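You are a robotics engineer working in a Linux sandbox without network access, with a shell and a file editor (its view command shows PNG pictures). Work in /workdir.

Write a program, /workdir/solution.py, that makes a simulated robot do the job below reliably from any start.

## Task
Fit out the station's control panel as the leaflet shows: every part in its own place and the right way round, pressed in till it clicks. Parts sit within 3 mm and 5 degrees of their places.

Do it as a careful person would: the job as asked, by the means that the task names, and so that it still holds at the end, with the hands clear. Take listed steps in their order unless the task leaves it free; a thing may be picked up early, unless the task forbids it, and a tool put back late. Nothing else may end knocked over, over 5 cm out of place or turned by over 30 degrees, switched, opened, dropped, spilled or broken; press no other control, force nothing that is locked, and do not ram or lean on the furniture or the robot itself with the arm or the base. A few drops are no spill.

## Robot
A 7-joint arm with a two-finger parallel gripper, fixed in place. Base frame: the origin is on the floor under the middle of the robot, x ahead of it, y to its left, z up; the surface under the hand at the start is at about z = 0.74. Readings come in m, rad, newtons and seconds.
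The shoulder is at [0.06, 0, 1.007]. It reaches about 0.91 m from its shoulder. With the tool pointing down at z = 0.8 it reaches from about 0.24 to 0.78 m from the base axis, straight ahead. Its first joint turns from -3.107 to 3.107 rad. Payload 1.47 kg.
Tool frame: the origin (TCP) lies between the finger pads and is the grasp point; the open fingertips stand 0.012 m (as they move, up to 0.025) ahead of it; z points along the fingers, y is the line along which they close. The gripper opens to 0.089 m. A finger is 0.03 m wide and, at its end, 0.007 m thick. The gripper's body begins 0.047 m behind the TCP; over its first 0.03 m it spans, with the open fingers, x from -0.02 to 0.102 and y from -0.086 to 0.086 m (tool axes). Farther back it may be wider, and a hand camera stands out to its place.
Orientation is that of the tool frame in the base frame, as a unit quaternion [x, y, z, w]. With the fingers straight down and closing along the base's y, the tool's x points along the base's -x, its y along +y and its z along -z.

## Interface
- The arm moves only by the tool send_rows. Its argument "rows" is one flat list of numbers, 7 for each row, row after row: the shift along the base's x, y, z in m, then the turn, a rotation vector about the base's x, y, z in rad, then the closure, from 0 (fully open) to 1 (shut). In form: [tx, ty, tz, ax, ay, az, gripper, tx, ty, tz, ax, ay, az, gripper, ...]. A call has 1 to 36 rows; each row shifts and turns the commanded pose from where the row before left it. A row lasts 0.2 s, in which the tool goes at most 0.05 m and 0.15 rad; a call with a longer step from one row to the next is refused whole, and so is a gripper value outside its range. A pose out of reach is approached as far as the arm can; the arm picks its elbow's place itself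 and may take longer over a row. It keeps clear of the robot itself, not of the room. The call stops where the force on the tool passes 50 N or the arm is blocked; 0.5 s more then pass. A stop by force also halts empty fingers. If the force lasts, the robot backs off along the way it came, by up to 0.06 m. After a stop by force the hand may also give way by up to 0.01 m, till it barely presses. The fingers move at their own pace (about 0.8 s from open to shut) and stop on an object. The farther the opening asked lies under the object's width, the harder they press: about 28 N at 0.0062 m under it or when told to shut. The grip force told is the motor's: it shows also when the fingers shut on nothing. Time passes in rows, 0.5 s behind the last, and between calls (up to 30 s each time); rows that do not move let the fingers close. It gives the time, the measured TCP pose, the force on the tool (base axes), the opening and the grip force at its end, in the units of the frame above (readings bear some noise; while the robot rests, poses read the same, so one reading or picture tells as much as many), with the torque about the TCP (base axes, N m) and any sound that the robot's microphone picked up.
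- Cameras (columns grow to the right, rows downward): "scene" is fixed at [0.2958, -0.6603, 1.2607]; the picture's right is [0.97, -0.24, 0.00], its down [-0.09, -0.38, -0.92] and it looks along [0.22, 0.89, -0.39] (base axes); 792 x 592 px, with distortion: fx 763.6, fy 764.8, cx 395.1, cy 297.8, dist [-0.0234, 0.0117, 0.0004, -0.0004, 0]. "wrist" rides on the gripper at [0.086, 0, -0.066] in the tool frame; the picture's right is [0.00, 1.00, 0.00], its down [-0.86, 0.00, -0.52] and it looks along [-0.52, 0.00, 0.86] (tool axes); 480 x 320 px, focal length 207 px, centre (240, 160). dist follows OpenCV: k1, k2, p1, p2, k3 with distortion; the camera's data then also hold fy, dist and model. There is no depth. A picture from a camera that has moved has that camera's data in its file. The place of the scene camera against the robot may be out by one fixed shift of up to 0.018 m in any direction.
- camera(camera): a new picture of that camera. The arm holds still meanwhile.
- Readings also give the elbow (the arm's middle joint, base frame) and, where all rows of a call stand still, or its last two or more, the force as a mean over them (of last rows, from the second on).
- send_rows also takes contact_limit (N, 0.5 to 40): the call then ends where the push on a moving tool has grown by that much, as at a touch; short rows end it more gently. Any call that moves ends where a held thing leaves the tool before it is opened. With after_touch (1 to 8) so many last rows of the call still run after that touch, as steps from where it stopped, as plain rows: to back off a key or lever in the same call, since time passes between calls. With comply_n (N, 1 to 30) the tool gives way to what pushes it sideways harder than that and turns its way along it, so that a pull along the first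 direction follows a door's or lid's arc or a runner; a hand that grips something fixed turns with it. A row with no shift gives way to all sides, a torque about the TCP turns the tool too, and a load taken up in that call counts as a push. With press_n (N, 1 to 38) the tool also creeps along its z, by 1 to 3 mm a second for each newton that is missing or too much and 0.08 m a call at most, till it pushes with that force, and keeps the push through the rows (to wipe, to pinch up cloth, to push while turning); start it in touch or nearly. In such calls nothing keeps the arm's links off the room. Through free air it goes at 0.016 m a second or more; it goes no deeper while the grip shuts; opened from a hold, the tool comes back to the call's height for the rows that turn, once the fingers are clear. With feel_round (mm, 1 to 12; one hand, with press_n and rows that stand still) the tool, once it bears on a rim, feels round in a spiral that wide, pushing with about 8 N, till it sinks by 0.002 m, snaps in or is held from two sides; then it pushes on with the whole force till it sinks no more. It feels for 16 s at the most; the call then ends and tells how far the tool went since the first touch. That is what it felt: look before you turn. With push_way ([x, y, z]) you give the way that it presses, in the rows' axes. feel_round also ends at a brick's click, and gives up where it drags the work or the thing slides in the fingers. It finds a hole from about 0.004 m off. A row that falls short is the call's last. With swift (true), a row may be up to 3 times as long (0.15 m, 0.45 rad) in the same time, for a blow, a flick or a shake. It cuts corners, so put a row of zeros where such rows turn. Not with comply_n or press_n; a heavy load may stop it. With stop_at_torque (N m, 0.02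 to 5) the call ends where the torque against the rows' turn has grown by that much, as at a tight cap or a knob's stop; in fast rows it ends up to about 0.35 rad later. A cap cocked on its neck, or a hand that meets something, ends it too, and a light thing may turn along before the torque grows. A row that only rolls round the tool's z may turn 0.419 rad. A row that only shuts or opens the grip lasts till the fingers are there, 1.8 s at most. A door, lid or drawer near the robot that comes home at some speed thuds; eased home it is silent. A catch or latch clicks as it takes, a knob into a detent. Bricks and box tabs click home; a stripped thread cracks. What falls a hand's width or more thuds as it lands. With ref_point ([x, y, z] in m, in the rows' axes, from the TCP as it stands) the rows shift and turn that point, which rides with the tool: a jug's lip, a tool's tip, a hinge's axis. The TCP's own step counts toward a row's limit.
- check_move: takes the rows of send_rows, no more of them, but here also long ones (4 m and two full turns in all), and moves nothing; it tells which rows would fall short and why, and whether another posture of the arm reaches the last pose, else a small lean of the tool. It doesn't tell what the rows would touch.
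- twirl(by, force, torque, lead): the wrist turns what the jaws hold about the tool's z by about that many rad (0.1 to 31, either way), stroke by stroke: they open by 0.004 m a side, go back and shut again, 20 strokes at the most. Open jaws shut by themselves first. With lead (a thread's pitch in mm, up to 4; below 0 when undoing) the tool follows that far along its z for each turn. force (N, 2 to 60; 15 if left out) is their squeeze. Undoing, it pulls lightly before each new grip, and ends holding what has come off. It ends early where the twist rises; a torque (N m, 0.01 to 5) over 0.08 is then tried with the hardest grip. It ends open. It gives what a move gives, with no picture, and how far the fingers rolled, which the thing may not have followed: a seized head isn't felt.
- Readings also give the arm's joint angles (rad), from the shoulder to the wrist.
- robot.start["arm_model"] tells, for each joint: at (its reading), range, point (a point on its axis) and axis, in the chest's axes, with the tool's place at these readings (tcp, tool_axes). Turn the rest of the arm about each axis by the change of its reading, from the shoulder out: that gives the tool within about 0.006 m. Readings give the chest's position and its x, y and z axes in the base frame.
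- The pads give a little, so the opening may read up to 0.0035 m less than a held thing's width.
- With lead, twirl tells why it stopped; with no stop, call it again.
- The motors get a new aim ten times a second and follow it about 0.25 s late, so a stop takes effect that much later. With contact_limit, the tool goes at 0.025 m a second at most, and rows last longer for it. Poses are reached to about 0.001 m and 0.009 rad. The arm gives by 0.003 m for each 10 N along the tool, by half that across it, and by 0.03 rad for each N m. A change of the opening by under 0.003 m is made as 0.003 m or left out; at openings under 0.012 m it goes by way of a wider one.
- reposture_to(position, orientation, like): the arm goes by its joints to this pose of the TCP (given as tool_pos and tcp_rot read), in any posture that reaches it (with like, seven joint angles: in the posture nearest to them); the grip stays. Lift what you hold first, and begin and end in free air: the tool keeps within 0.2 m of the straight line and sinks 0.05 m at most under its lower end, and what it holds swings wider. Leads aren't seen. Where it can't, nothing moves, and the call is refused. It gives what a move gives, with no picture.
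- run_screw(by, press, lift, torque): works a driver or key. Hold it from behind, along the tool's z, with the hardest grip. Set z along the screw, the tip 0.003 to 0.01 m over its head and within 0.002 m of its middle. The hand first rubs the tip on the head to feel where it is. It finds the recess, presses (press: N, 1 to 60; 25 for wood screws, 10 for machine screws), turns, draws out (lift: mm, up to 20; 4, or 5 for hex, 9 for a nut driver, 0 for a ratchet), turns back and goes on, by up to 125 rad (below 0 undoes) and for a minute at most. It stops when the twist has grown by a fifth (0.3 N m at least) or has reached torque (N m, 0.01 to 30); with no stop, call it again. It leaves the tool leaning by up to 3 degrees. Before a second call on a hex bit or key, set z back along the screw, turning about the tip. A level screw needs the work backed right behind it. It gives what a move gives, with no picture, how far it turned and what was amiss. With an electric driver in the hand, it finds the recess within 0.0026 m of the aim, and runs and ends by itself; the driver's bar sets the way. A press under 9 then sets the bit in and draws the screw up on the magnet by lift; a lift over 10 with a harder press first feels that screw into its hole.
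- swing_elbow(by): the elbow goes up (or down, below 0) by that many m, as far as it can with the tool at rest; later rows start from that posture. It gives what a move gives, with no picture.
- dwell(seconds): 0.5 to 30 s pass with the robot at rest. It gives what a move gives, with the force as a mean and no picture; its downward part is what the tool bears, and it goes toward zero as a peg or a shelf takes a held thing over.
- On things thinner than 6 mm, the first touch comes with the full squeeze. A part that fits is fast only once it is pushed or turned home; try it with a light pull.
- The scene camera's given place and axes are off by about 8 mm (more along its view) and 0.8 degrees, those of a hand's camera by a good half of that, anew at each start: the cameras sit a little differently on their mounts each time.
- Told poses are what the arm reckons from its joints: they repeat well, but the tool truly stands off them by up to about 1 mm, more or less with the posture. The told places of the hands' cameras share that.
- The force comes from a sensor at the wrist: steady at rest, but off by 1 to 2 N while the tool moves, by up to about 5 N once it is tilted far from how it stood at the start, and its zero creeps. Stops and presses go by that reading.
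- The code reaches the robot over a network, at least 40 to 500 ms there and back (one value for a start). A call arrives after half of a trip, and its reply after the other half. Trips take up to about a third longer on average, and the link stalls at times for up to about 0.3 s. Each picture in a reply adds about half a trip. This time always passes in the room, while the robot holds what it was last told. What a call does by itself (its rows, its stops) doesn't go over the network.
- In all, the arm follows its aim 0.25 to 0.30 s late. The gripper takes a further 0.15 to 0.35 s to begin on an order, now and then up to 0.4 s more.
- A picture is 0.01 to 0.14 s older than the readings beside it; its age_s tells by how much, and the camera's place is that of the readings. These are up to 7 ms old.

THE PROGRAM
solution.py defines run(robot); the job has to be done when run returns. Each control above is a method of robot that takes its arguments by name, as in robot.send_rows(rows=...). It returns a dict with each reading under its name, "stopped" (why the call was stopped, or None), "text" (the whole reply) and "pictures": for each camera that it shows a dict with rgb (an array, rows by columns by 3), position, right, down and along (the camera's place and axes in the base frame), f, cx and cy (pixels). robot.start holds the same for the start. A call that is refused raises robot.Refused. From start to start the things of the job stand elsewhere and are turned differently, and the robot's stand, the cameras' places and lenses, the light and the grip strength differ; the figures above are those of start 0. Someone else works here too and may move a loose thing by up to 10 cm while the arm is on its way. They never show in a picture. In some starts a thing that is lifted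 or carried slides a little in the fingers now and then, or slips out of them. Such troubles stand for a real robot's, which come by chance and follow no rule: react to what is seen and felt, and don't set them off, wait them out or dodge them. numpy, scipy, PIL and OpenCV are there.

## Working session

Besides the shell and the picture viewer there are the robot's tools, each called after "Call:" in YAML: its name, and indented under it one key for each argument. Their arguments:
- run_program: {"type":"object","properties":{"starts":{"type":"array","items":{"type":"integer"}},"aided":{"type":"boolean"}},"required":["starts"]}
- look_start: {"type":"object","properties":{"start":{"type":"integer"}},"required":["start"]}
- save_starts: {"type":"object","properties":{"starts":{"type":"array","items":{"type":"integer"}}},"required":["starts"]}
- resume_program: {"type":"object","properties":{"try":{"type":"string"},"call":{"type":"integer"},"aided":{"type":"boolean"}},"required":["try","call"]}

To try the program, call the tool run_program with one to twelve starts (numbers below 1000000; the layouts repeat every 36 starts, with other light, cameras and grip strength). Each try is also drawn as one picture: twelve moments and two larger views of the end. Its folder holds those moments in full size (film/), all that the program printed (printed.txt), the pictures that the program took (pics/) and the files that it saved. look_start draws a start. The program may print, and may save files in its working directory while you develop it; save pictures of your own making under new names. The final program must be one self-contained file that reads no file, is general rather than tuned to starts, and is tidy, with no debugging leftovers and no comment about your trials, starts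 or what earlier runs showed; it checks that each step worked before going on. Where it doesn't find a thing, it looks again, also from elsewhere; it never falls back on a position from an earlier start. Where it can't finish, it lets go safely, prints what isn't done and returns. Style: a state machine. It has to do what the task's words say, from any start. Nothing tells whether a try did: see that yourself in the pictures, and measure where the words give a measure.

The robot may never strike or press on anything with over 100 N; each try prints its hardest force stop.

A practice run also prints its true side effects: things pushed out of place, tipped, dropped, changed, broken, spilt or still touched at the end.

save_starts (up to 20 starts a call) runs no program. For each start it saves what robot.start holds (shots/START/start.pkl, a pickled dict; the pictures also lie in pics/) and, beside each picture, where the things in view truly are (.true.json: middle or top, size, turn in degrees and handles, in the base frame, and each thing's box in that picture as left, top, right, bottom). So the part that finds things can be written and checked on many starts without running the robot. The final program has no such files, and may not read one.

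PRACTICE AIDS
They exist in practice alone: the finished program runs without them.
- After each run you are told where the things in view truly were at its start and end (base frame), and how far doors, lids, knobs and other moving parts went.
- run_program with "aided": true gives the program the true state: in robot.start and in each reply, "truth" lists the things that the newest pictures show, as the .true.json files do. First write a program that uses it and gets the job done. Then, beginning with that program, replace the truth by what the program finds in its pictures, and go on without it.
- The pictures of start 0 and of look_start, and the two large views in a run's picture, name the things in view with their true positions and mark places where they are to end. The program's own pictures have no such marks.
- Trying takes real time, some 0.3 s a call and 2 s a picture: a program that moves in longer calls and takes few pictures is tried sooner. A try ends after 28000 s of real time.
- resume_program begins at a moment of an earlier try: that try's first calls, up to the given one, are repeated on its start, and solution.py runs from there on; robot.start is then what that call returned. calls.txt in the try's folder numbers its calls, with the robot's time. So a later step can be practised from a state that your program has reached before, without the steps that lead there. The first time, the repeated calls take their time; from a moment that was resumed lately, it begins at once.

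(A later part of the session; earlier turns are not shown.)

```bash
cd /workdir && cat src/e_arm* src/f_room* src/g_scene*
```

```text
# ---------------------------------------------------------------- the arm

EASY_LOW = np.array([-2.1, -1.9, 0, 0.25, -2.0, 0.35, -2.65])
EASY_HIGH = np.array([1.72, 1.9, 0, 3.0, 2.0, 2.8, 2.65])
FULL_OPENING = 0.0888
NOMINAL_MOUNT = pose(turn(-EY * 0.544) @ turn(UP * np.pi / 2), (0.086, 0, -0.066))


class Arm:
    """Kinematics for many poses at once, kept to easy postures: elbow up, wrist unflipped."""

    def __init__(self, start):
        model, chest = start['arm_model'], np.array(start['chest axes']).T
        self.rest = np.array(model['at'])
        self.axes = unit(np.array(model['axis']) @ chest.T)
        self.points = np.array(model['point']) @ chest.T + start['chest position']
        self.tool = pose(Rotation.from_matrix(chest @ np.array(model['tool_axes']).T).as_matrix(),
                         chest @ model['tcp'] + start['chest position'])
        self.shoulder = self.points[0]
        self.skew = np.cross(np.eye(3), self.axes[:, None])

    def forward(self, postures):
        """Tool poses, and a point on each joint's axis and its direction."""
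        n = len(postures)
        R, t = np.tile(np.eye(3), (n, 1, 1)), np.zeros((n, 3))
        points, axes = np.empty((n, 7, 3)), np.empty((n, 7, 3))
        for i, K in enumerate(self.skew):
            angle = (postures[:, i] - self.rest[i])[:, None, None]
            points[:, i], axes[:, i] = R @ self.points[i] + t, R @ self.axes[i]
            R = R @ (np.eye(3) + np.sin(angle) * K + (1 - np.cos(angle)) * K @ K)
            t = points[:, i] - R @ self.points[i]
        frames = np.tile(np.eye(4), (n, 1, 1))
        frames[:, :3, :3], frames[:, :3, 3] = R, t
        return frames @ self.tool, points, axes

    def solve(self, tools):
        """Postures for tool poses, and whether each one reaches its pose."""
        tools = np.asarray(tools)
        wrist = tools[:, :3, 3] - 0.25 * tools[:, :3, 2] - self.shoulder
        q = np.tile([0, 0.2, 0, 1.5, 0, 1.3, 0], (len(tools), 1))
        q[:, 0] = np.arctan2(wrist[:, 1], wrist[:, 0])
        spin = np.arctan2(tools[:, 1, 0] + tools[:, 0, 1], tools[:, 0, 0] - tools[:, 1, 1])
        q[:, 6] = wrap(q[:, 0] - spin)
        for _ in range(14):
            now, points, axes = self.forward(q)
            twist = Rotation.from_matrix(tools[:, :3, :3] @ now[:, :3, :3].transpose(0, 2, 1)).as_rotvec()
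            error = np.c_[tools[:, :3, 3] - now[:, :3, 3], 0.3 * twist]
            J = np.concatenate([np.cross(axes, now[:, None, :3, 3] - points), 0.3 * axes], 2)
            J[:, 2] = 0
            step = np.linalg.solve(J @ J.transpose(0, 2, 1) + 1e-4 * np.eye(7), J @ error[..., None])[..., 0]
            q = np.clip(q + step / np.maximum(1, 2 * np.abs(step).max(1))[:, None], EASY_LOW, EASY_HIGH)
        return q, np.linalg.norm(error, axis=1) < 0.3 * MM


def strain(postures):
    """A cost that grows as a posture nears the bounds of the easy ones."""
    room = np.minimum(postures - EASY_LOW, EASY_HIGH - postures)[:, 3:]
    return np.sum(np.maximum(1 - room / [0.4, 0.9, 0.5, 0.7], 0) ** 2, 1)


def pointing_down(yaw, lean=0.0):
    """Tool axes with x at this heading; a lean above zero raises the camera's side."""
    return turn(UP * yaw) @ np.diag([1.0, -1, -1]) @ turn(EY * lean)


def viewing(target, distance, yaw, lean):
    """The tool pose from which the wrist camera has the target a little above its picture's middle."""
    R = pointing_down(yaw, lean)
    return pose(R, target - R @ carry(NOMINAL_MOUNT, distance * unit(np.array([0, -0.15, 1]))))


class Fault(Exception):
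    """A move did not end where it should."""


class Hand:
    """Moves the tool and takes pictures.  aim is the commanded pose, averaged from the scattering readings."""

    def __init__(self, robot):
        self.robot, self.reply = robot, robot.start
        self.closure = 0.0
        self.mount = NOMINAL_MOUNT.copy()
        self.aim, self.readings, self.clicked = self.tool, 1, False

    @property
    def tool(self):
        return pose(Rotation.from_quat(self.reply['tcp_rot']).as_matrix(), self.reply['tool_pos'])

    @property
    def opening(self):
        return self.reply['gripper_width']

    @property
    def posture(self):
        return np.array(self.reply['joint angles'])

    def send(self, steps, **options):
        rows = [float(v) for step in steps for v in (*step, self.closure)]
        self.reply = self.robot.send_rows(rows=rows, **options)
        heard = str(self.reply.get('heard'))
        self.clicked = (self.clicked or 'snap' in heard or 'click' in heard) and 'pop' not in heard
        for step in steps:
            self.aim = pose(turn(step[3:]) @ self.aim[:3, :3], self.aim[:3, 3] + step[:3])
        if self.reply['stopped'] or 'press_n' in options or gap_between(self.aim, self.tool)[0] > 3 * MM:
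            self.aim, self.readings = self.tool, 0
        elif np.any(steps):
            self.readings = min(self.readings + 1, 8)
            self.aim = blend(self.aim, self.tool, 1 / self.readings)
        return self.reply

    def rest(self, rows=1, **options):
        return self.send([np.zeros(6)] * rows, **options)

    def set_opening(self, opening):
        """Takes effect with the next rows."""
        self.closure = float(np.clip(1 - opening / FULL_OPENING, 0, 1))

    def follow(self, legs, **options):
        """Go through the legs, each a list of poses and the longest row in m.  Tells why it stopped, if it did."""
        steps, at = [], self.aim
        for poses, stride in legs:
            for T in paced([at] + list(poses), stride):
                steps.append(np.r_[T[:3, 3] - at[:3, 3], turn_of(T[:3, :3] @ at[:3, :3].T)])
                at = T
        steps += [np.zeros(6)] * 2
        for first in range(0, len(steps), 36):
            if self.send(steps[first:first + 36], **options)['stopped']:
                break
        return self.reply['stopped']

    def straight(self, goal, stride, **options):
        return self.follow([([goal], stride)], **options)

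    def reposture(self, T, posture):
        try:
            self.reply = self.robot.reposture_to(position=T[:3, 3].tolist(), like=posture.tolist(),
                                                 orientation=Rotation.from_matrix(T[:3, :3]).as_quat().tolist())
        except self.robot.Refused:
            return False
        self.aim, self.readings = self.tool, 0
        return not self.reply['stopped'] and not self.rest(2)['stopped']

    def lift_elbow(self):
        """The elbow strays sideways as the arm works; the plans count on it being up."""
        for _ in range(5):
            if abs(self.posture[2]) > 0.5:
                self.reply = self.robot.swing_elbow(by=0.3)

    def picture(self):
        return View(self.robot.camera(camera='wrist')['pictures']['wrist'], self.tool, self.opening, self.mount)


def blend(A, B, s):
    return pose(turn(s * turn_of(B[:3, :3] @ A[:3, :3].T)) @ A[:3, :3], A[:3, 3] + s * (B[:3, 3] - A[:3, 3]))


def paced(poses, stride):
    """The ends of the rows along a chain of poses, easing in and out."""
    sizes = [max(d / stride, a / min(0.14, 6 * stride)) for d, a in map(gap_between, poses, poses[1:])]
    along = np.r_[0, np.cumsum(sizes)]
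    weights = np.ones(1)
    while weights.sum() < along[-1]:
        k = np.arange(len(weights) + 1)
        weights = np.minimum(1, 0.45 * (1 + np.minimum(k, k[::-1])))
    places = np.interp(np.cumsum(weights) / weights.sum() * along[-1], along, np.arange(len(poses)))
    whole = np.minimum(places.astype(int), len(poses) - 2)
    return [blend(poses[i], poses[i + 1], s - i) for i, s in zip(whole, places)]


# ---------------------------------------------------------------- room to move
# A solid is an oriented box, held as five rows: its three axes, its centre and its half sizes.

AMPLE = 0.02
LYING_HEIGHT = 0.04
LIFTS = np.arange(0, 0.25, 0.01)


def solids(lo, hi):
    lo, hi = np.atleast_2d(lo), np.atleast_2d(hi)
    return np.concatenate([np.tile(np.eye(3), (len(lo), 1, 1)), (lo + hi)[:, None] / 2, (hi - lo)[:, None] / 2], 1)


def placed(boxes, T):
    """The solids at one pose, or at each of several."""
    out = np.tile(boxes, T.shape[:-2] + (1, 1, 1))
    out[..., :4, :] = boxes[:, :4] @ np.swapaxes(T[..., None, :3, :3], -1, -2)
    out[..., 3, :] += T[..., None, :3, 3]
    return out


def extent(boxes):
    """Half sizes along the base's axes."""
    return np.sum(np.abs(boxes[..., :3, :]) * boxes[..., 4, :, None], -2)


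def lowest(boxes):
    return (boxes[..., 3, 2] - extent(boxes)[..., 2]).min(-1)


def clearance(moving, fixed):
    """For each set of moving solids, the least gap to the fixed ones, counted up to AMPLE."""
    near, reach, span = True, extent(moving), extent(fixed)
    for k in range(3):
        near = near & (np.abs(moving[:, :, 3, k, None] - fixed[:, 3, k]) < reach[..., k, None] + span[:, k] + AMPLE)
    which, i, j = np.nonzero(near)
    a, b = moving[which, i], fixed[j]
    crossed = unit(np.cross(a[:, :3, None], b[:, None, :3]).reshape(-1, 9, 3))
    lines = np.concatenate([a[:, :3], b[:, :3], crossed], 1).transpose(0, 2, 1)
    gaps = np.abs((a[:, 3:4] - b[:, 3:4]) @ lines) - sum(c[:, 4:] @ np.abs(c[:, :3] @ lines) for c in (a, b))
    out = np.full(len(moving), AMPLE)
    np.minimum.at(out, which, np.where(np.abs(lines).sum(1) > 0.5, gaps[:, 0], -1).max(1))
    return out


def hand_solids(*openings):
    """The hand with its fingers at each of the openings; the housing has a margin round it."""
    boxes = sum(map(finger_boxes, openings), grown(body_boxes(), 3))
    return solids(*(np.array([b[k] for b in boxes]) * MM for k in (0, 1)))


def with_arm(arm, postures, boxes):
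    """The hand's solids at each posture, together with cubes round the wrist and forearm."""
    tools, points, _ = arm.forward(postures)
    cubes = placed(solids(*np.multiply.outer([-1, 1], np.outer([0.06, 0.055, 0.045, 0.045], np.ones(3)))), tools)
    elbow, wrist = points[:, 3], points[:, 4]
    cubes[:, :, 3] = np.stack([tools[:, :3, 3] - 0.24 * tools[:, :3, 2], wrist,
                               (2 * wrist + elbow) / 3, (wrist + 2 * elbow) / 3], 1)
    return np.concatenate([placed(boxes, tools), cubes], 1)


def cheapest_way(costs):
    """One column for each row of a table, moving by one column at most, with the least sum; or None."""
    totals = [costs[0]]
    for row in costs[1:]:
        totals.append(row + np.minimum(totals[-1], ndimage.minimum_filter1d(totals[-1], 3) + 0.005))
    way = [np.argmin(totals[-1])]
    for total in totals[-2::-1]:
        change = np.abs(np.arange(len(total)) - way[-1])
        way.append(np.argmin(np.where(change > 1, np.inf, total + 0.005 * change)))
    return way[::-1] if np.isfinite(totals[-1].min()) else None


def low_route(arm, start, goal, boxes, fixed):
    """Legs that carry a thing straight and low over whatever lies in its way, or None."""
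    first, last = arm.solve([start, goal])[0]
    count = 3 + int(max(np.abs(last - first).max() / 0.05, gap_between(start, goal)[0] / 0.012))
    sweep = arm.forward(np.linspace(first, last, count))[0]
    line, heights = np.linspace(start[:3, 3], goal[:3, 3], count), min(start[2, 3], goal[2, 3]) + LIFTS
    for straightness in 1, 0.75, 0.5:
        tools = np.repeat(shifted(sweep, straightness * (line - sweep[:, :3, 3]))[:, None], len(heights), 1)
        tools[..., 2, 3] = heights
        postures, reached = arm.solve(tools.reshape(-1, 4, 4))
        swept = with_arm(arm, postures, boxes)
        gaps = np.minimum(clearance(swept, fixed), lowest(swept) - BENCH_Z - 0.006)
        danger = np.where(reached & (gaps > 0.004), 30 * np.maximum(0.75 * AMPLE - gaps, 0), np.inf).reshape(count, -1)
        costs = ndimage.maximum_filter1d(danger, 5, axis=0) + LIFTS
        costs[0, heights < start[2, 3] - 0.005] = costs[-1, heights < goal[2, 3] - 0.005] = np.inf
        way = cheapest_way(costs)
        if way:
            chain = list(tools[np.arange(count), way])
            return [(chain[:1], 0.035)] * bool(way[0]) + [(chain[1:], 0.035), ([goal], 0.035)]
    return None


def high_route(arm, start, goal, boxes, fixed):
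    """Legs from one tool pose to another that sweep over the bench at a height that keeps clear, or None."""
    ends = np.array([start, goal])
    first, last = arm.solve(ends)[0]
    for level, radius in ((0, 1), (0.13, 1), (0.17, 1), (0.21, 1), (0.27, 1), (0.27, 0.5), (0.36, 1), (0.36, 0.42)):
        raised = ends.copy()
        raised[:, 2, 3] = np.maximum(ends[:, 2, 3], BENCH_Z + level)
        out = raised[:, :2, 3] - arm.shoulder[:2]
        raised[:, :2, 3] -= unit(out) * np.maximum(np.linalg.norm(out, axis=1, keepdims=True) - radius, 0)
        corners = [first, *arm.solve(raised)[0], last]
        legs = [np.linspace(a, b, 2 + int(np.abs(b - a).max() / 0.04))
                for a, b in zip(corners, corners[1:]) if np.abs(b - a).max() > 1e-3] or [np.array([first, last])]
        swept = with_arm(arm, np.vstack(legs), boxes)
        gaps = np.minimum(clearance(swept, fixed), lowest(swept) - BENCH_Z - LYING_HEIGHT)
        from_ends = np.arange(len(gaps)) * 0.002
        needed = np.minimum(0.75 * AMPLE, np.minimum(gaps[0] + from_ends, gaps[-1] + from_ends[::-1]) - 2.5 * MM)
        if np.all(gaps >= needed):
            legs = [list(arm.forward(leg[1:])[0]) for leg in legs]
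            legs[-1][-1] = goal
            return [(leg, 0.047) for leg in legs]
    return None


# ---------------------------------------------------------------- the scene

class Part:
    """A part: its seat on the panel or on its host (mm), and how deep it plugs in there."""

    def __init__(self, name, colour, shape, seat, depth, host=None):
        self.name, self.colour, self.shape, self.host = name, colour, shape, host
        self.seat, self.depth = pose(None, np.array(seat) * MM), depth * MM
        self.solid = solids(*shape.bounds)
        self.pose = self.last_seen = self.former_pose = None
        self.fitted = self.given_up = False
        self.setbacks = self.misses = 0

    @property
    def middle(self):
        return carry(self.pose, self.shape.middle)

    def lose(self):
        self.last_seen, self.former_pose, self.pose = self.middle, self.pose, None

    def give_up(self):
        """Leave the part alone from now on; its last known place stays one to keep clear of."""
        self.given_up = True
        if self.pose is None:
            self.pose = self.former_pose


def leaflet_parts():
    """The parts in the order of the leaflet's steps."""
    modules = [Part(name + ' module', colour, module_shape(width, top, colour, crown), (x, RACK_Y, BAY_FLOOR), 8)
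               for (x, width), (name, colour, top, crown) in zip(BAYS, (
                   ('power', 'grey', 56, 'socket'), ('processor', 'coal', 56, 'slot'),
                   ('input', 'green', 56, 'socket'), ('output', 'red', 56, 'socket'),
                   ('analogue', 'blue', 56, 'socket'), ('end', 'white', 36, None)))]
    terminals = [Part(f'terminal block of the {host.name}', colour, terminal_shape(colour), (0, CROWN_Y, 56), 6, host)
                 for host, colour in zip(modules[:1] + modules[2:5], ('amber', 'green', 'red', 'blue'))]
    card = Part('memory card', 'yellow', card_shape(), (0, CROWN_Y, 56), 10.5, modules[1])
    relays = [Part(f'relay {k + 1}', 'orange', relay_shape(), (x, RAIL_Y, RELAY_TOP - 7), 7)
              for k, x in enumerate(RELAY_X)]
    fuses = [Part(colour + ' fuse carrier', colour, fuse_shape(colour), (x, RAIL_Y, FUSE_FLOOR), 7)
             for x, colour in zip(FUSE_X, ('purple', 'yellow', 'white'))]
    return modules + terminals + [card] + relays + fuses, card


class Scene:
    """What is known of the bench and the things on it."""

    CELL = 0.006

    def __init__(self, shoulder):
        self.parts, self.card = leaflet_parts()
        self.panel_shape, self.holder_shape = panel_shape(), holder_shape(False)
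        self.leaflet_block = leaflet_shape(170, 300)
        self.panel = self.leaflet = self.holder = self.bench = None
        self.gain, self.shunned = np.ones(3), []
        self.shoulder = shoulder * (1, 1, 0) + UP * BENCH_Z
        x, y = np.meshgrid(np.arange(-0.4, 0.95, self.CELL), np.arange(-0.95, 0.95, self.CELL), indexing='ij')
        self.grid = self.shoulder + np.stack([x, y, 0 * x], -1)

    @property
    def loose(self):
        return [part for part in self.parts if not part.fitted and not part.given_up]

    @property
    def lost(self):
        return [part for part in self.loose if part.pose is None]

    def seat_of(self, part, panel=None):
        panel = self.panel if panel is None else panel
        return (self.seat_of(part.host, panel) if part.host else panel) @ part.seat

    def things(self, *without):
        out = [(self.panel_shape, self.panel), (self.holder_shape, self.holder)]
        out += [(part.shape, part.pose) for part in self.parts if part not in without]
        return [(shape, T) for shape, T in out if T is not None]

    def obstacles(self, *without):
        out = [solids(self.shoulder - (0.07, 0.07, 0), self.shoulder + (0.07, 0.07, 0.33))]
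        for shape, T in (self.panel_shape, self.panel), (self.holder_shape, self.holder):
            if T is not None:
                out.append(placed(solids(shape.lo[shape.bulky], shape.hi[shape.bulky]), T))
        if self.leaflet is None:
            out.append(placed(solids((-0.45, 0.2, 0), (0.45, 0.6, 0.27)), self.panel))
        else:
            out.append(placed(solids(*self.leaflet_block.bounds), self.leaflet))
        out += [placed(part.solid, part.pose) for part in self.parts if part not in without and part.pose is not None]
        return np.vstack(out)

    def assembly(self, part):
        """The panel with what is fitted to it, with the edges round a part's seat only."""
        boxes = list(self.panel_shape.boxes)
        for other in self.parts:
            if other.fitted:
                boxes += moved_boxes(other.shape.boxes, self.seat_of(other, np.eye(4))[:3, 3] / MM)
        return Shape(boxes).keep_edges_near(self.seat_of(part, np.eye(4))[:3, 3], 0.065)

    def height_round(self, part):
        """How far the things round a part's seat stand above that seat."""
        seat, boxes = self.seat_of(part), self.obstacles(part)
        column = placed(solids(part.shape.bounds[0], part.shape.bounds[1] + UP * 0.2), seat)
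        near = clearance(boxes[:, None], column) < 0.012
        return (boxes[near, 3, 2] + extent(boxes[near])[:, 2]).max() - seat[2, 3]

    def expect(self, views, *without):
        for view in views:
            view.expect(self.things(*without))

    def margin_on_bench(self, points):
        """How far inside the bench's edge the points lie."""
        inward = unit(np.roll(self.bench, -1, 0) - self.bench)[:, ::-1] * (-1, 1)
        return (points[..., :2] @ inward.T - np.sum(self.bench * inward, 1)).min(-1)

    def prepare(self, view):
        """Mask what a view can't show of the bench, and balance its colours by the bench."""
        blind = np.zeros((view.height, view.width), np.uint8)
        for outline, _, _ in view.silhouettes(*view.hand):
            cv2.fillConvexPoly(blind, outline, 1)
        if self.leaflet is not None:
            eye, rays = view.camera[:3, 3], view.rays(view.pixels.reshape(-1, 2))
            reach = self.leaflet_block.cast(carry(inverse(self.leaflet), eye), rays @ self.leaflet[:3, :3])[0]
            blind |= (np.isfinite(reach) & (eye[2] + np.minimum(reach, 9) * rays[:, 2] > BENCH_Z)).reshape(blind.shape)
        view.blind = ndimage.binary_dilation(blind, iterations=2)
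        ground = view.onto(view.pixels, BENCH_Z)
        if self.bench is None:
            x, y, _ = carry(inverse(self.panel), ground).transpose(2, 0, 1)
            sure, view.bare = (np.abs(x) < 0.5) & (np.abs(y + 0.03) < 0.14), np.zeros_like(blind)
        else:
            inside = self.margin_on_bench(ground)
            sure, view.bare = inside > 0.01, np.uint8(inside < 0) * np.uint8(COLOUR_NAMES.index('floor'))
        view.expect(self.things())
        sure &= (view.top == 0) & ~view.blind
        if sure.sum() > 4000:
            self.gain = PALETTE[0] / np.median(view.raw[sure], 0)
        view.balance(self.gain)
        return view

    def map_bench(self, views):
        """The bench's outline: the rectangle round the bench-coloured ground that adjoins the panel."""
        votes = np.zeros(self.grid.shape[:2])
        for view in views:
            pixels, depth = view.project(self.grid)
            plain = (COLOUR_TABLE[0, view.code] > BEST_COLOUR[view.code] - 0.5) & (view.image.mean(2) > 75)
            verdict = np.where(view.blind, 0, np.where(plain, 1, -0.5)).astype(np.float32)
            votes += sample(verdict, pixels) * view.shows(pixels) * (depth > 0.02)
        labels, _ = ndimage.label(ndimage.binary_opening(votes > 0, iterations=5))
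        close = np.linalg.norm(self.grid - self.panel[:3, 3], axis=2) < 0.25
        chosen = np.flatnonzero(np.bincount(labels[close])[1:] > 60) + 1
        points = self.grid[np.isin(labels, chosen)][:, :2].astype(np.float32)
        self.bench = cv2.convexHull(cv2.boxPoints(cv2.minAreaRect(points)))[:, 0].astype(float)

    def review(self, views, *without):
        """Forget the places of loose parts which these views show not to be there."""
        for part in self.loose:
            if part.pose is None or part in without:
                continue
            near = [view for view in showing(views, part.middle, 4)
                    if np.linalg.norm(view.camera[:3, 3] - part.middle) < 0.4]
            if near:
                self.expect(near, part)
                total, seen = weigh(near, part.shape, part.pose, n=30)
                doubtful = seen[0] > 0.5 * part.shape.size.prod() / part.shape.size.max() and total[0] < 0
                if doubtful and fit_resting(near, part.shape, part.pose, self.things(part)).share < 0.6:
                    note('missing', part.name, total[0] / seen[0])
                    part.lose()

    def refit(self, views, part):
        """Measure a resting part anew.  Tells whether it is still there."""
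        self.expect(views, part)
        blockers = self.things(part)
        if part is self.card:
            shape, on_holder = holder_shape(True), pose(None, UP * CARD_FLOOR * MM)
            self.holder, share = fit_edges(views, shape, self.holder, ON_BENCH, (4, 2.5, 1.5), blockers[:1])
            fit = Fit(self.holder @ on_holder, judge(views, part.shape, self.holder @ on_holder)[0], share)
        else:
            fit = recognise(views, part.shape, part.pose, blockers)
        note('refit', part.name, gap_between(fit.pose, part.pose), upper_side(fit.pose), fit.match, fit.share)
        if convincing(fit.match, fit.share) or confirms(fit, part.pose):
            part.pose = fit.pose
        else:
            part.lose()
        return part.pose is not None

    def hunt(self, views, shape, colour, sides):
        """Resting poses of a shape that explain what the known things leave unexplained, the best first."""
        self.expect(views)
        fixed, own = self.obstacles(), solids(*shape.bounds)
        points = self.grid + UP * 0.7 * shape.size.min()
        on_panel = np.all(np.abs(carry(inverse(self.panel), points)[..., :2]) < self.panel_shape.size[:2] / 2, -1)
        points[on_panel | (self.margin_on_bench(points) < -0.012), 2] = 9
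        shifts, found = level_grid(0.3 * shape.size.max(), 7), []
        for seed in hints(views, colour, points, shape.size.min() / 4 / self.CELL, 6):
            near = showing(views, seed, 3)
            poses = [resting(shape, up, yaw, seed) for up in sides for yaw in np.radians(np.arange(0, 360, 18))]
            for T in best_of(near, shape, poses, shifts, keep=len(sides) + 1, n=12):
                T = climb(near, shape, T, 0.003, 0.15)
                match, weight = judge(near, shape, T)
                if (match > 1.0 and self.margin_on_bench(carry(T, shape.middle)) > -0.005
                        and clearance(placed(own, T[None]), fixed)[0] > -0.008):
                    found.append((weight, T))
        return [T for _, T in sorted(found, key=lambda f: -f[0])]

    def locate(self, views, sides):
        """Look for the parts whose places aren't known, the large ones first, with these sides up."""
        for part in sorted(self.lost, key=lambda part: -part.shape.size.max()):
            if part is self.card:
                self.locate_card(views)
                continue
            for T in self.hunt(views, part.shape, part.colour, sides)[:3]:
                near = showing(views, carry(T, part.shape.middle), 4)
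                T, match, share = recognise(near, part.shape, T, self.things())
                note('locate', part.name, T[:3, 3], upper_side(T), match, share)
                if convincing(match, share):
                    part.pose = T
                    break

    def locate_card(self, views):
        """Look for the card in its holder."""
        shape, known, self.holder = holder_shape(True), self.holder, None
        for T in self.hunt(views, shape, self.card.colour, (UP,)) if known is None else [known]:
            near = showing(views, T[:3, 3], 4)
            self.expect(near)
            T, share = fit_edges(near, shape, T, ON_BENCH, (3, 2, 1.5), self.things())
            if T[:3, 0] @ self.panel[:3, 0] < 0:
                T = T @ pose(turn(UP * np.pi))
            card = T @ pose(None, UP * CARD_FLOOR * MM)
            note('holder', T[:3, 3], share, judge(near, shape, T), judge(near, self.card.shape, card))
            if convincing(min(judge(near, shape, T)[0], judge(near, self.card.shape, card)[0]), share):
                known, self.card.pose = T, card
                break
        self.holder = known
```

```bash
cd /workdir && cat src/h_plan*
```

```text
# ---------------------------------------------------------------- planning

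HOVER, LIFT = 0.055, 0.025
WELL_INSIDE = 0.2
Grasp = namedtuple('Grasp', 'tool width opening hold')
Move = namedtuple('Move', 'part grasp place')


def grasps(shape, closing, approaches):
    """Grasps in a part's frame that close along one of its axes; hold tells how well the pads cover it."""
    lo, hi = shape.lo[0], shape.hi[0]
    centre, width = np.where(closing, shape.middle, (lo + hi) / 2), np.abs(closing) @ shape.size
    face = (lo + hi) / 2 + (hi - lo) * ((np.indices((9, 9, 9)).reshape(3, -1).T + 0.5) / 9 - 0.5)
    face_area = np.prod((hi - lo)[closing == 0])
    tips = np.array([(side, 0, depth) for side in range(-9, 10, 3) for depth in np.arange(-10.5, 11, 1.5)]) * MM
    out = []
    for approach, across in itertools.product(approaches, (closing, -closing)):
        R = np.array([np.cross(across, approach), across, approach]).T
        x, _, z = ((face - centre) @ R - tips[:, None]).transpose(2, 0, 1)
        covered = np.sqrt(face_area * np.mean((np.abs(x) < 0.014) & (z < 0) & (z > -0.036), 1))
        inside = tips[:, 2] - ((shape.corners - centre) @ approach).min()
        for tip, size in zip(tips[inside < 0.04], covered[inside < 0.04]):
            if size > 0.008:
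                tool = pose(R, centre + R @ tip - approach * fingertip_reach(width))
                hold = 2 * min(size / 0.024, 1) - abs(tip[0]) / 0.03
                out += [Grasp(tool, width, width + 2 * gap, hold + bonus) for gap, bonus in ((0.007, 0.6), (0.0035, 0))]
    return out


def leaning(up, toward, degrees):
    return [-up * np.cos(a) - toward * np.sin(a) for a in np.radians(degrees)]


def turning_grasps(shape, up, goal):
    """Grasps with which a part's side goal can be brought to the top."""
    return grasps(shape, np.cross(up, goal), leaning(up, goal, (30, 35, 45, 55, 60)))


def shifting_grasps(shape, up):
    level = [axis for axis in np.eye(3) if axis @ up == 0]
    return [grasp for closing in level
            for grasp in grasps(shape, closing, leaning(up, np.cross(up, closing), (0, -20, 20, -35, 35, -50, 50)))]


def above_bench(candidates, T):
    """The grasps that keep the hand off the bench with the part at this pose."""
    tools = T @ np.array([grasp.tool for grasp in candidates])
    kinds, keep = np.array([grasp.opening for grasp in candidates]), np.zeros(len(candidates), bool)
    for opening in np.unique(kinds):
        same = kinds == opening
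        boxes = placed(hand_solids(opening, candidates[np.argmax(same)].width), tools[same])
        keep[same] = lowest(boxes) > BENCH_Z + 2 * MM
    return list(itertools.compress(candidates, keep))


class Planner:
    """Chooses grasps, and places on the bench."""

    def __init__(self, arm, scene):
        self.arm, self.scene = arm, scene

    def comfort(self, candidates, tools, obstacles, least_room):
        """How good it is to come down to each tool pose with its grasp: -inf without reach or room."""
        postures, reached = self.arm.solve(tools)
        reached &= self.arm.solve(shifted(tools, UP * HOVER))[1]
        kinds, room = np.array([grasp.opening for grasp in candidates]), np.full(len(tools), -1.0)
        for opening in np.unique(kinds[reached]):
            same = reached & (kinds == opening)
            boxes = with_arm(self.arm, postures[same], hand_solids(opening, candidates[np.argmax(same)].width))
            room[same] = np.minimum(clearance(boxes, obstacles), lowest(boxes[:, :len(body_boxes())]) - BENCH_Z)
        return np.where(room > least_room, 2 * np.minimum(room / 0.01, 1) - strain(postures), -np.inf)

    def ranked(self, part, candidates, poses, least_room):
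        """The grasps that work with the part at each of the poses, the best first."""
        obstacles = self.scene.obstacles(part)
        for T in poses:
            candidates = candidates and above_bench(candidates, T)
        if not candidates:
            return []
        tools = np.array([grasp.tool for grasp in candidates])
        merit = np.array([grasp.hold for grasp in candidates])
        for T in poses:
            merit += self.comfort(candidates, T @ tools, obstacles, least_room) / len(poses)
        return [candidates[i] for i in np.argsort(-merit) if np.isfinite(merit[i])]

    def works(self, part, grasp, T):
        """Whether there is reach and room for a grasp with the part at this pose."""
        return bool(self.ranked(part, [grasp], [shifted(T, UP * MM)], 0.5 * MM))

    def plugging_grasps(self, part):
        """Grasps from above, rather with the camera on the side where the panel is still empty."""
        return [grasp._replace(hold=grasp.hold + grasp.tool[0, 0]) for grasp in grasps(part.shape, EY, [-UP])]

    def next_grasps(self, part, up):
        """A few grasps, one of which has to work for a part to get on from resting with this side up."""
        if up @ UP > 0:
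            return self.ranked(part, self.plugging_grasps(part), [self.scene.seat_of(part)], MM)[:1]
        goal = EX if up @ UP < 0 else UP
        found = turning_grasps(part.shape, up, goal)
        for side in up, goal:
            found = above_bench(found, resting(part.shape, side, 0, (0, 0)))
        kinds = {tuple(grasp.tool[:3, :3].ravel()): grasp for grasp in sorted(found, key=lambda grasp: grasp.hold)}
        return list(kinds.values())

    def free_spots(self, part, near):
        """Spots with room round them, well inside the bench, in easy reach and not far from a point."""
        scene = self.scene
        points = scene.grid[::4, ::4].reshape(-1, 3)
        points = points[scene.margin_on_bench(points) > 0.045]
        for spot in scene.shunned[-4:]:
            points = points[np.linalg.norm((points - spot)[:, :2], axis=1) > 0.08]
        radius = np.linalg.norm(points - scene.shoulder, axis=1)
        boxes = scene.obstacles(part)
        local = np.einsum('bij,nbj->nbi', boxes[:, :3], points[:, None] + UP * 0.01 - boxes[:, 3])
        free = np.linalg.norm(np.maximum(np.abs(local) - boxes[:, 4], 0), axis=2).min(1)
        merit = np.minimum(free, 0.09) - 0.12 * np.linalg.norm(points - near, axis=1)
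        merit += 0.3 * np.minimum(scene.margin_on_bench(points), WELL_INSIDE)
        merit[free < np.linalg.norm(part.shape.size) / 2] = -np.inf
        order = np.argsort(-merit)[:np.isfinite(merit).sum()]
        rings = [order[(radius[order] > low) & (radius[order] <= low + 0.09)][:9] for low in (0.33, 0.42, 0.51, 0.6)]
        return list(points[np.concatenate(rings)])

    def place_for(self, part, grasp, up, near, least_room, drop=0.0):
        """Where to set a part down, held so and with this side up, so that it can be taken on from there."""
        spots = self.free_spots(part, near)
        if not spots:
            return None
        obstacles = self.scene.obstacles(part)
        poses = np.array([resting(part.shape, up, yaw, at) for at in spots for yaw in np.radians(np.arange(0, 360, 15))])
        merit = self.comfort([grasp] * len(poses), shifted(poses, UP * drop) @ grasp.tool, obstacles, least_room)
        poses, merit = poses[np.isfinite(merit)], merit[np.isfinite(merit)]
        if not len(poses):
            return None
        onward = [self.comfort([other] * len(poses), poses @ other.tool, obstacles, least_room)
                  for other in self.next_grasps(part, up)]
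        merit += np.max(onward or 0, 0) - 2 * np.linalg.norm(poses[:, :3, 3] - near, axis=1)
        merit += 12 * np.minimum(self.scene.margin_on_bench(poses[:, :3, 3]), WELL_INSIDE)
        return shifted(poses[np.argmax(merit)], UP * drop) if np.isfinite(merit.max()) else None

    def any_place(self, part, grasp, near):
        """Where to set a part down however it is held: upright if possible, and from as low as possible."""
        for drop in 0, 0.002, 0.005, 0.01, 0.02:
            for up in UP, EX, -EX, EY, -EY, -UP:
                if above_bench([grasp], shifted(resting(part.shape, up, 0, (0, 0)), UP * drop)):
                    place = self.place_for(part, grasp, up, near, 2 * MM, drop)
                    if place is not None:
                        return place
        return None

    def setting_down(self, part, candidates, up, least_room):
        candidates = above_bench(candidates, resting(part.shape, up, 0, (0, 0)))
        tried = set()
        for grasp in self.ranked(part, candidates, [part.pose], least_room):
            kind = tuple(grasp.tool[:3, :3].ravel())
            if kind not in tried:
                tried.add(kind)
                place = self.place_for(part, grasp, up, part.middle, 0.006)
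                if place is not None:
                    return Move(part, grasp, place)
        return None

    def progress(self, part, least_room):
        """A move that plugs the part in (its place is None) or brings it a quarter turn nearer to upright."""
        up = upper_side(part.pose)
        if up @ UP > 0:
            found = self.ranked(part, self.plugging_grasps(part), [part.pose, self.scene.seat_of(part)], least_room)
            return Move(part, found[0], None) if found else None
        for goal in (EX, -EX) if up @ UP < 0 else (UP,):
            move = self.setting_down(part, turning_grasps(part.shape, up, goal), goal, least_room)
            if move:
                return move
        return None

    def shifting(self, part, least_room):
        up = upper_side(part.pose)
        return self.setting_down(part, shifting_grasps(part.shape, up), up, least_room)

    def next_move(self, part):
        """The next move for a part's sake; a neighbour is moved if there is no other way."""
        for least_room in 3 * MM, 1.2 * MM:
            move = self.progress(part, least_room) or (part is not self.scene.card and self.shifting(part, least_room))
            if move:
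                return move
        others = [other for other in self.scene.loose if other.pose is not None and other not in (part, self.scene.card)]
        for other in sorted(others, key=lambda other: np.linalg.norm(other.middle - part.middle))[:4]:
            move = self.shifting(other, 2 * MM)
            if move:
                return move
        return None
```

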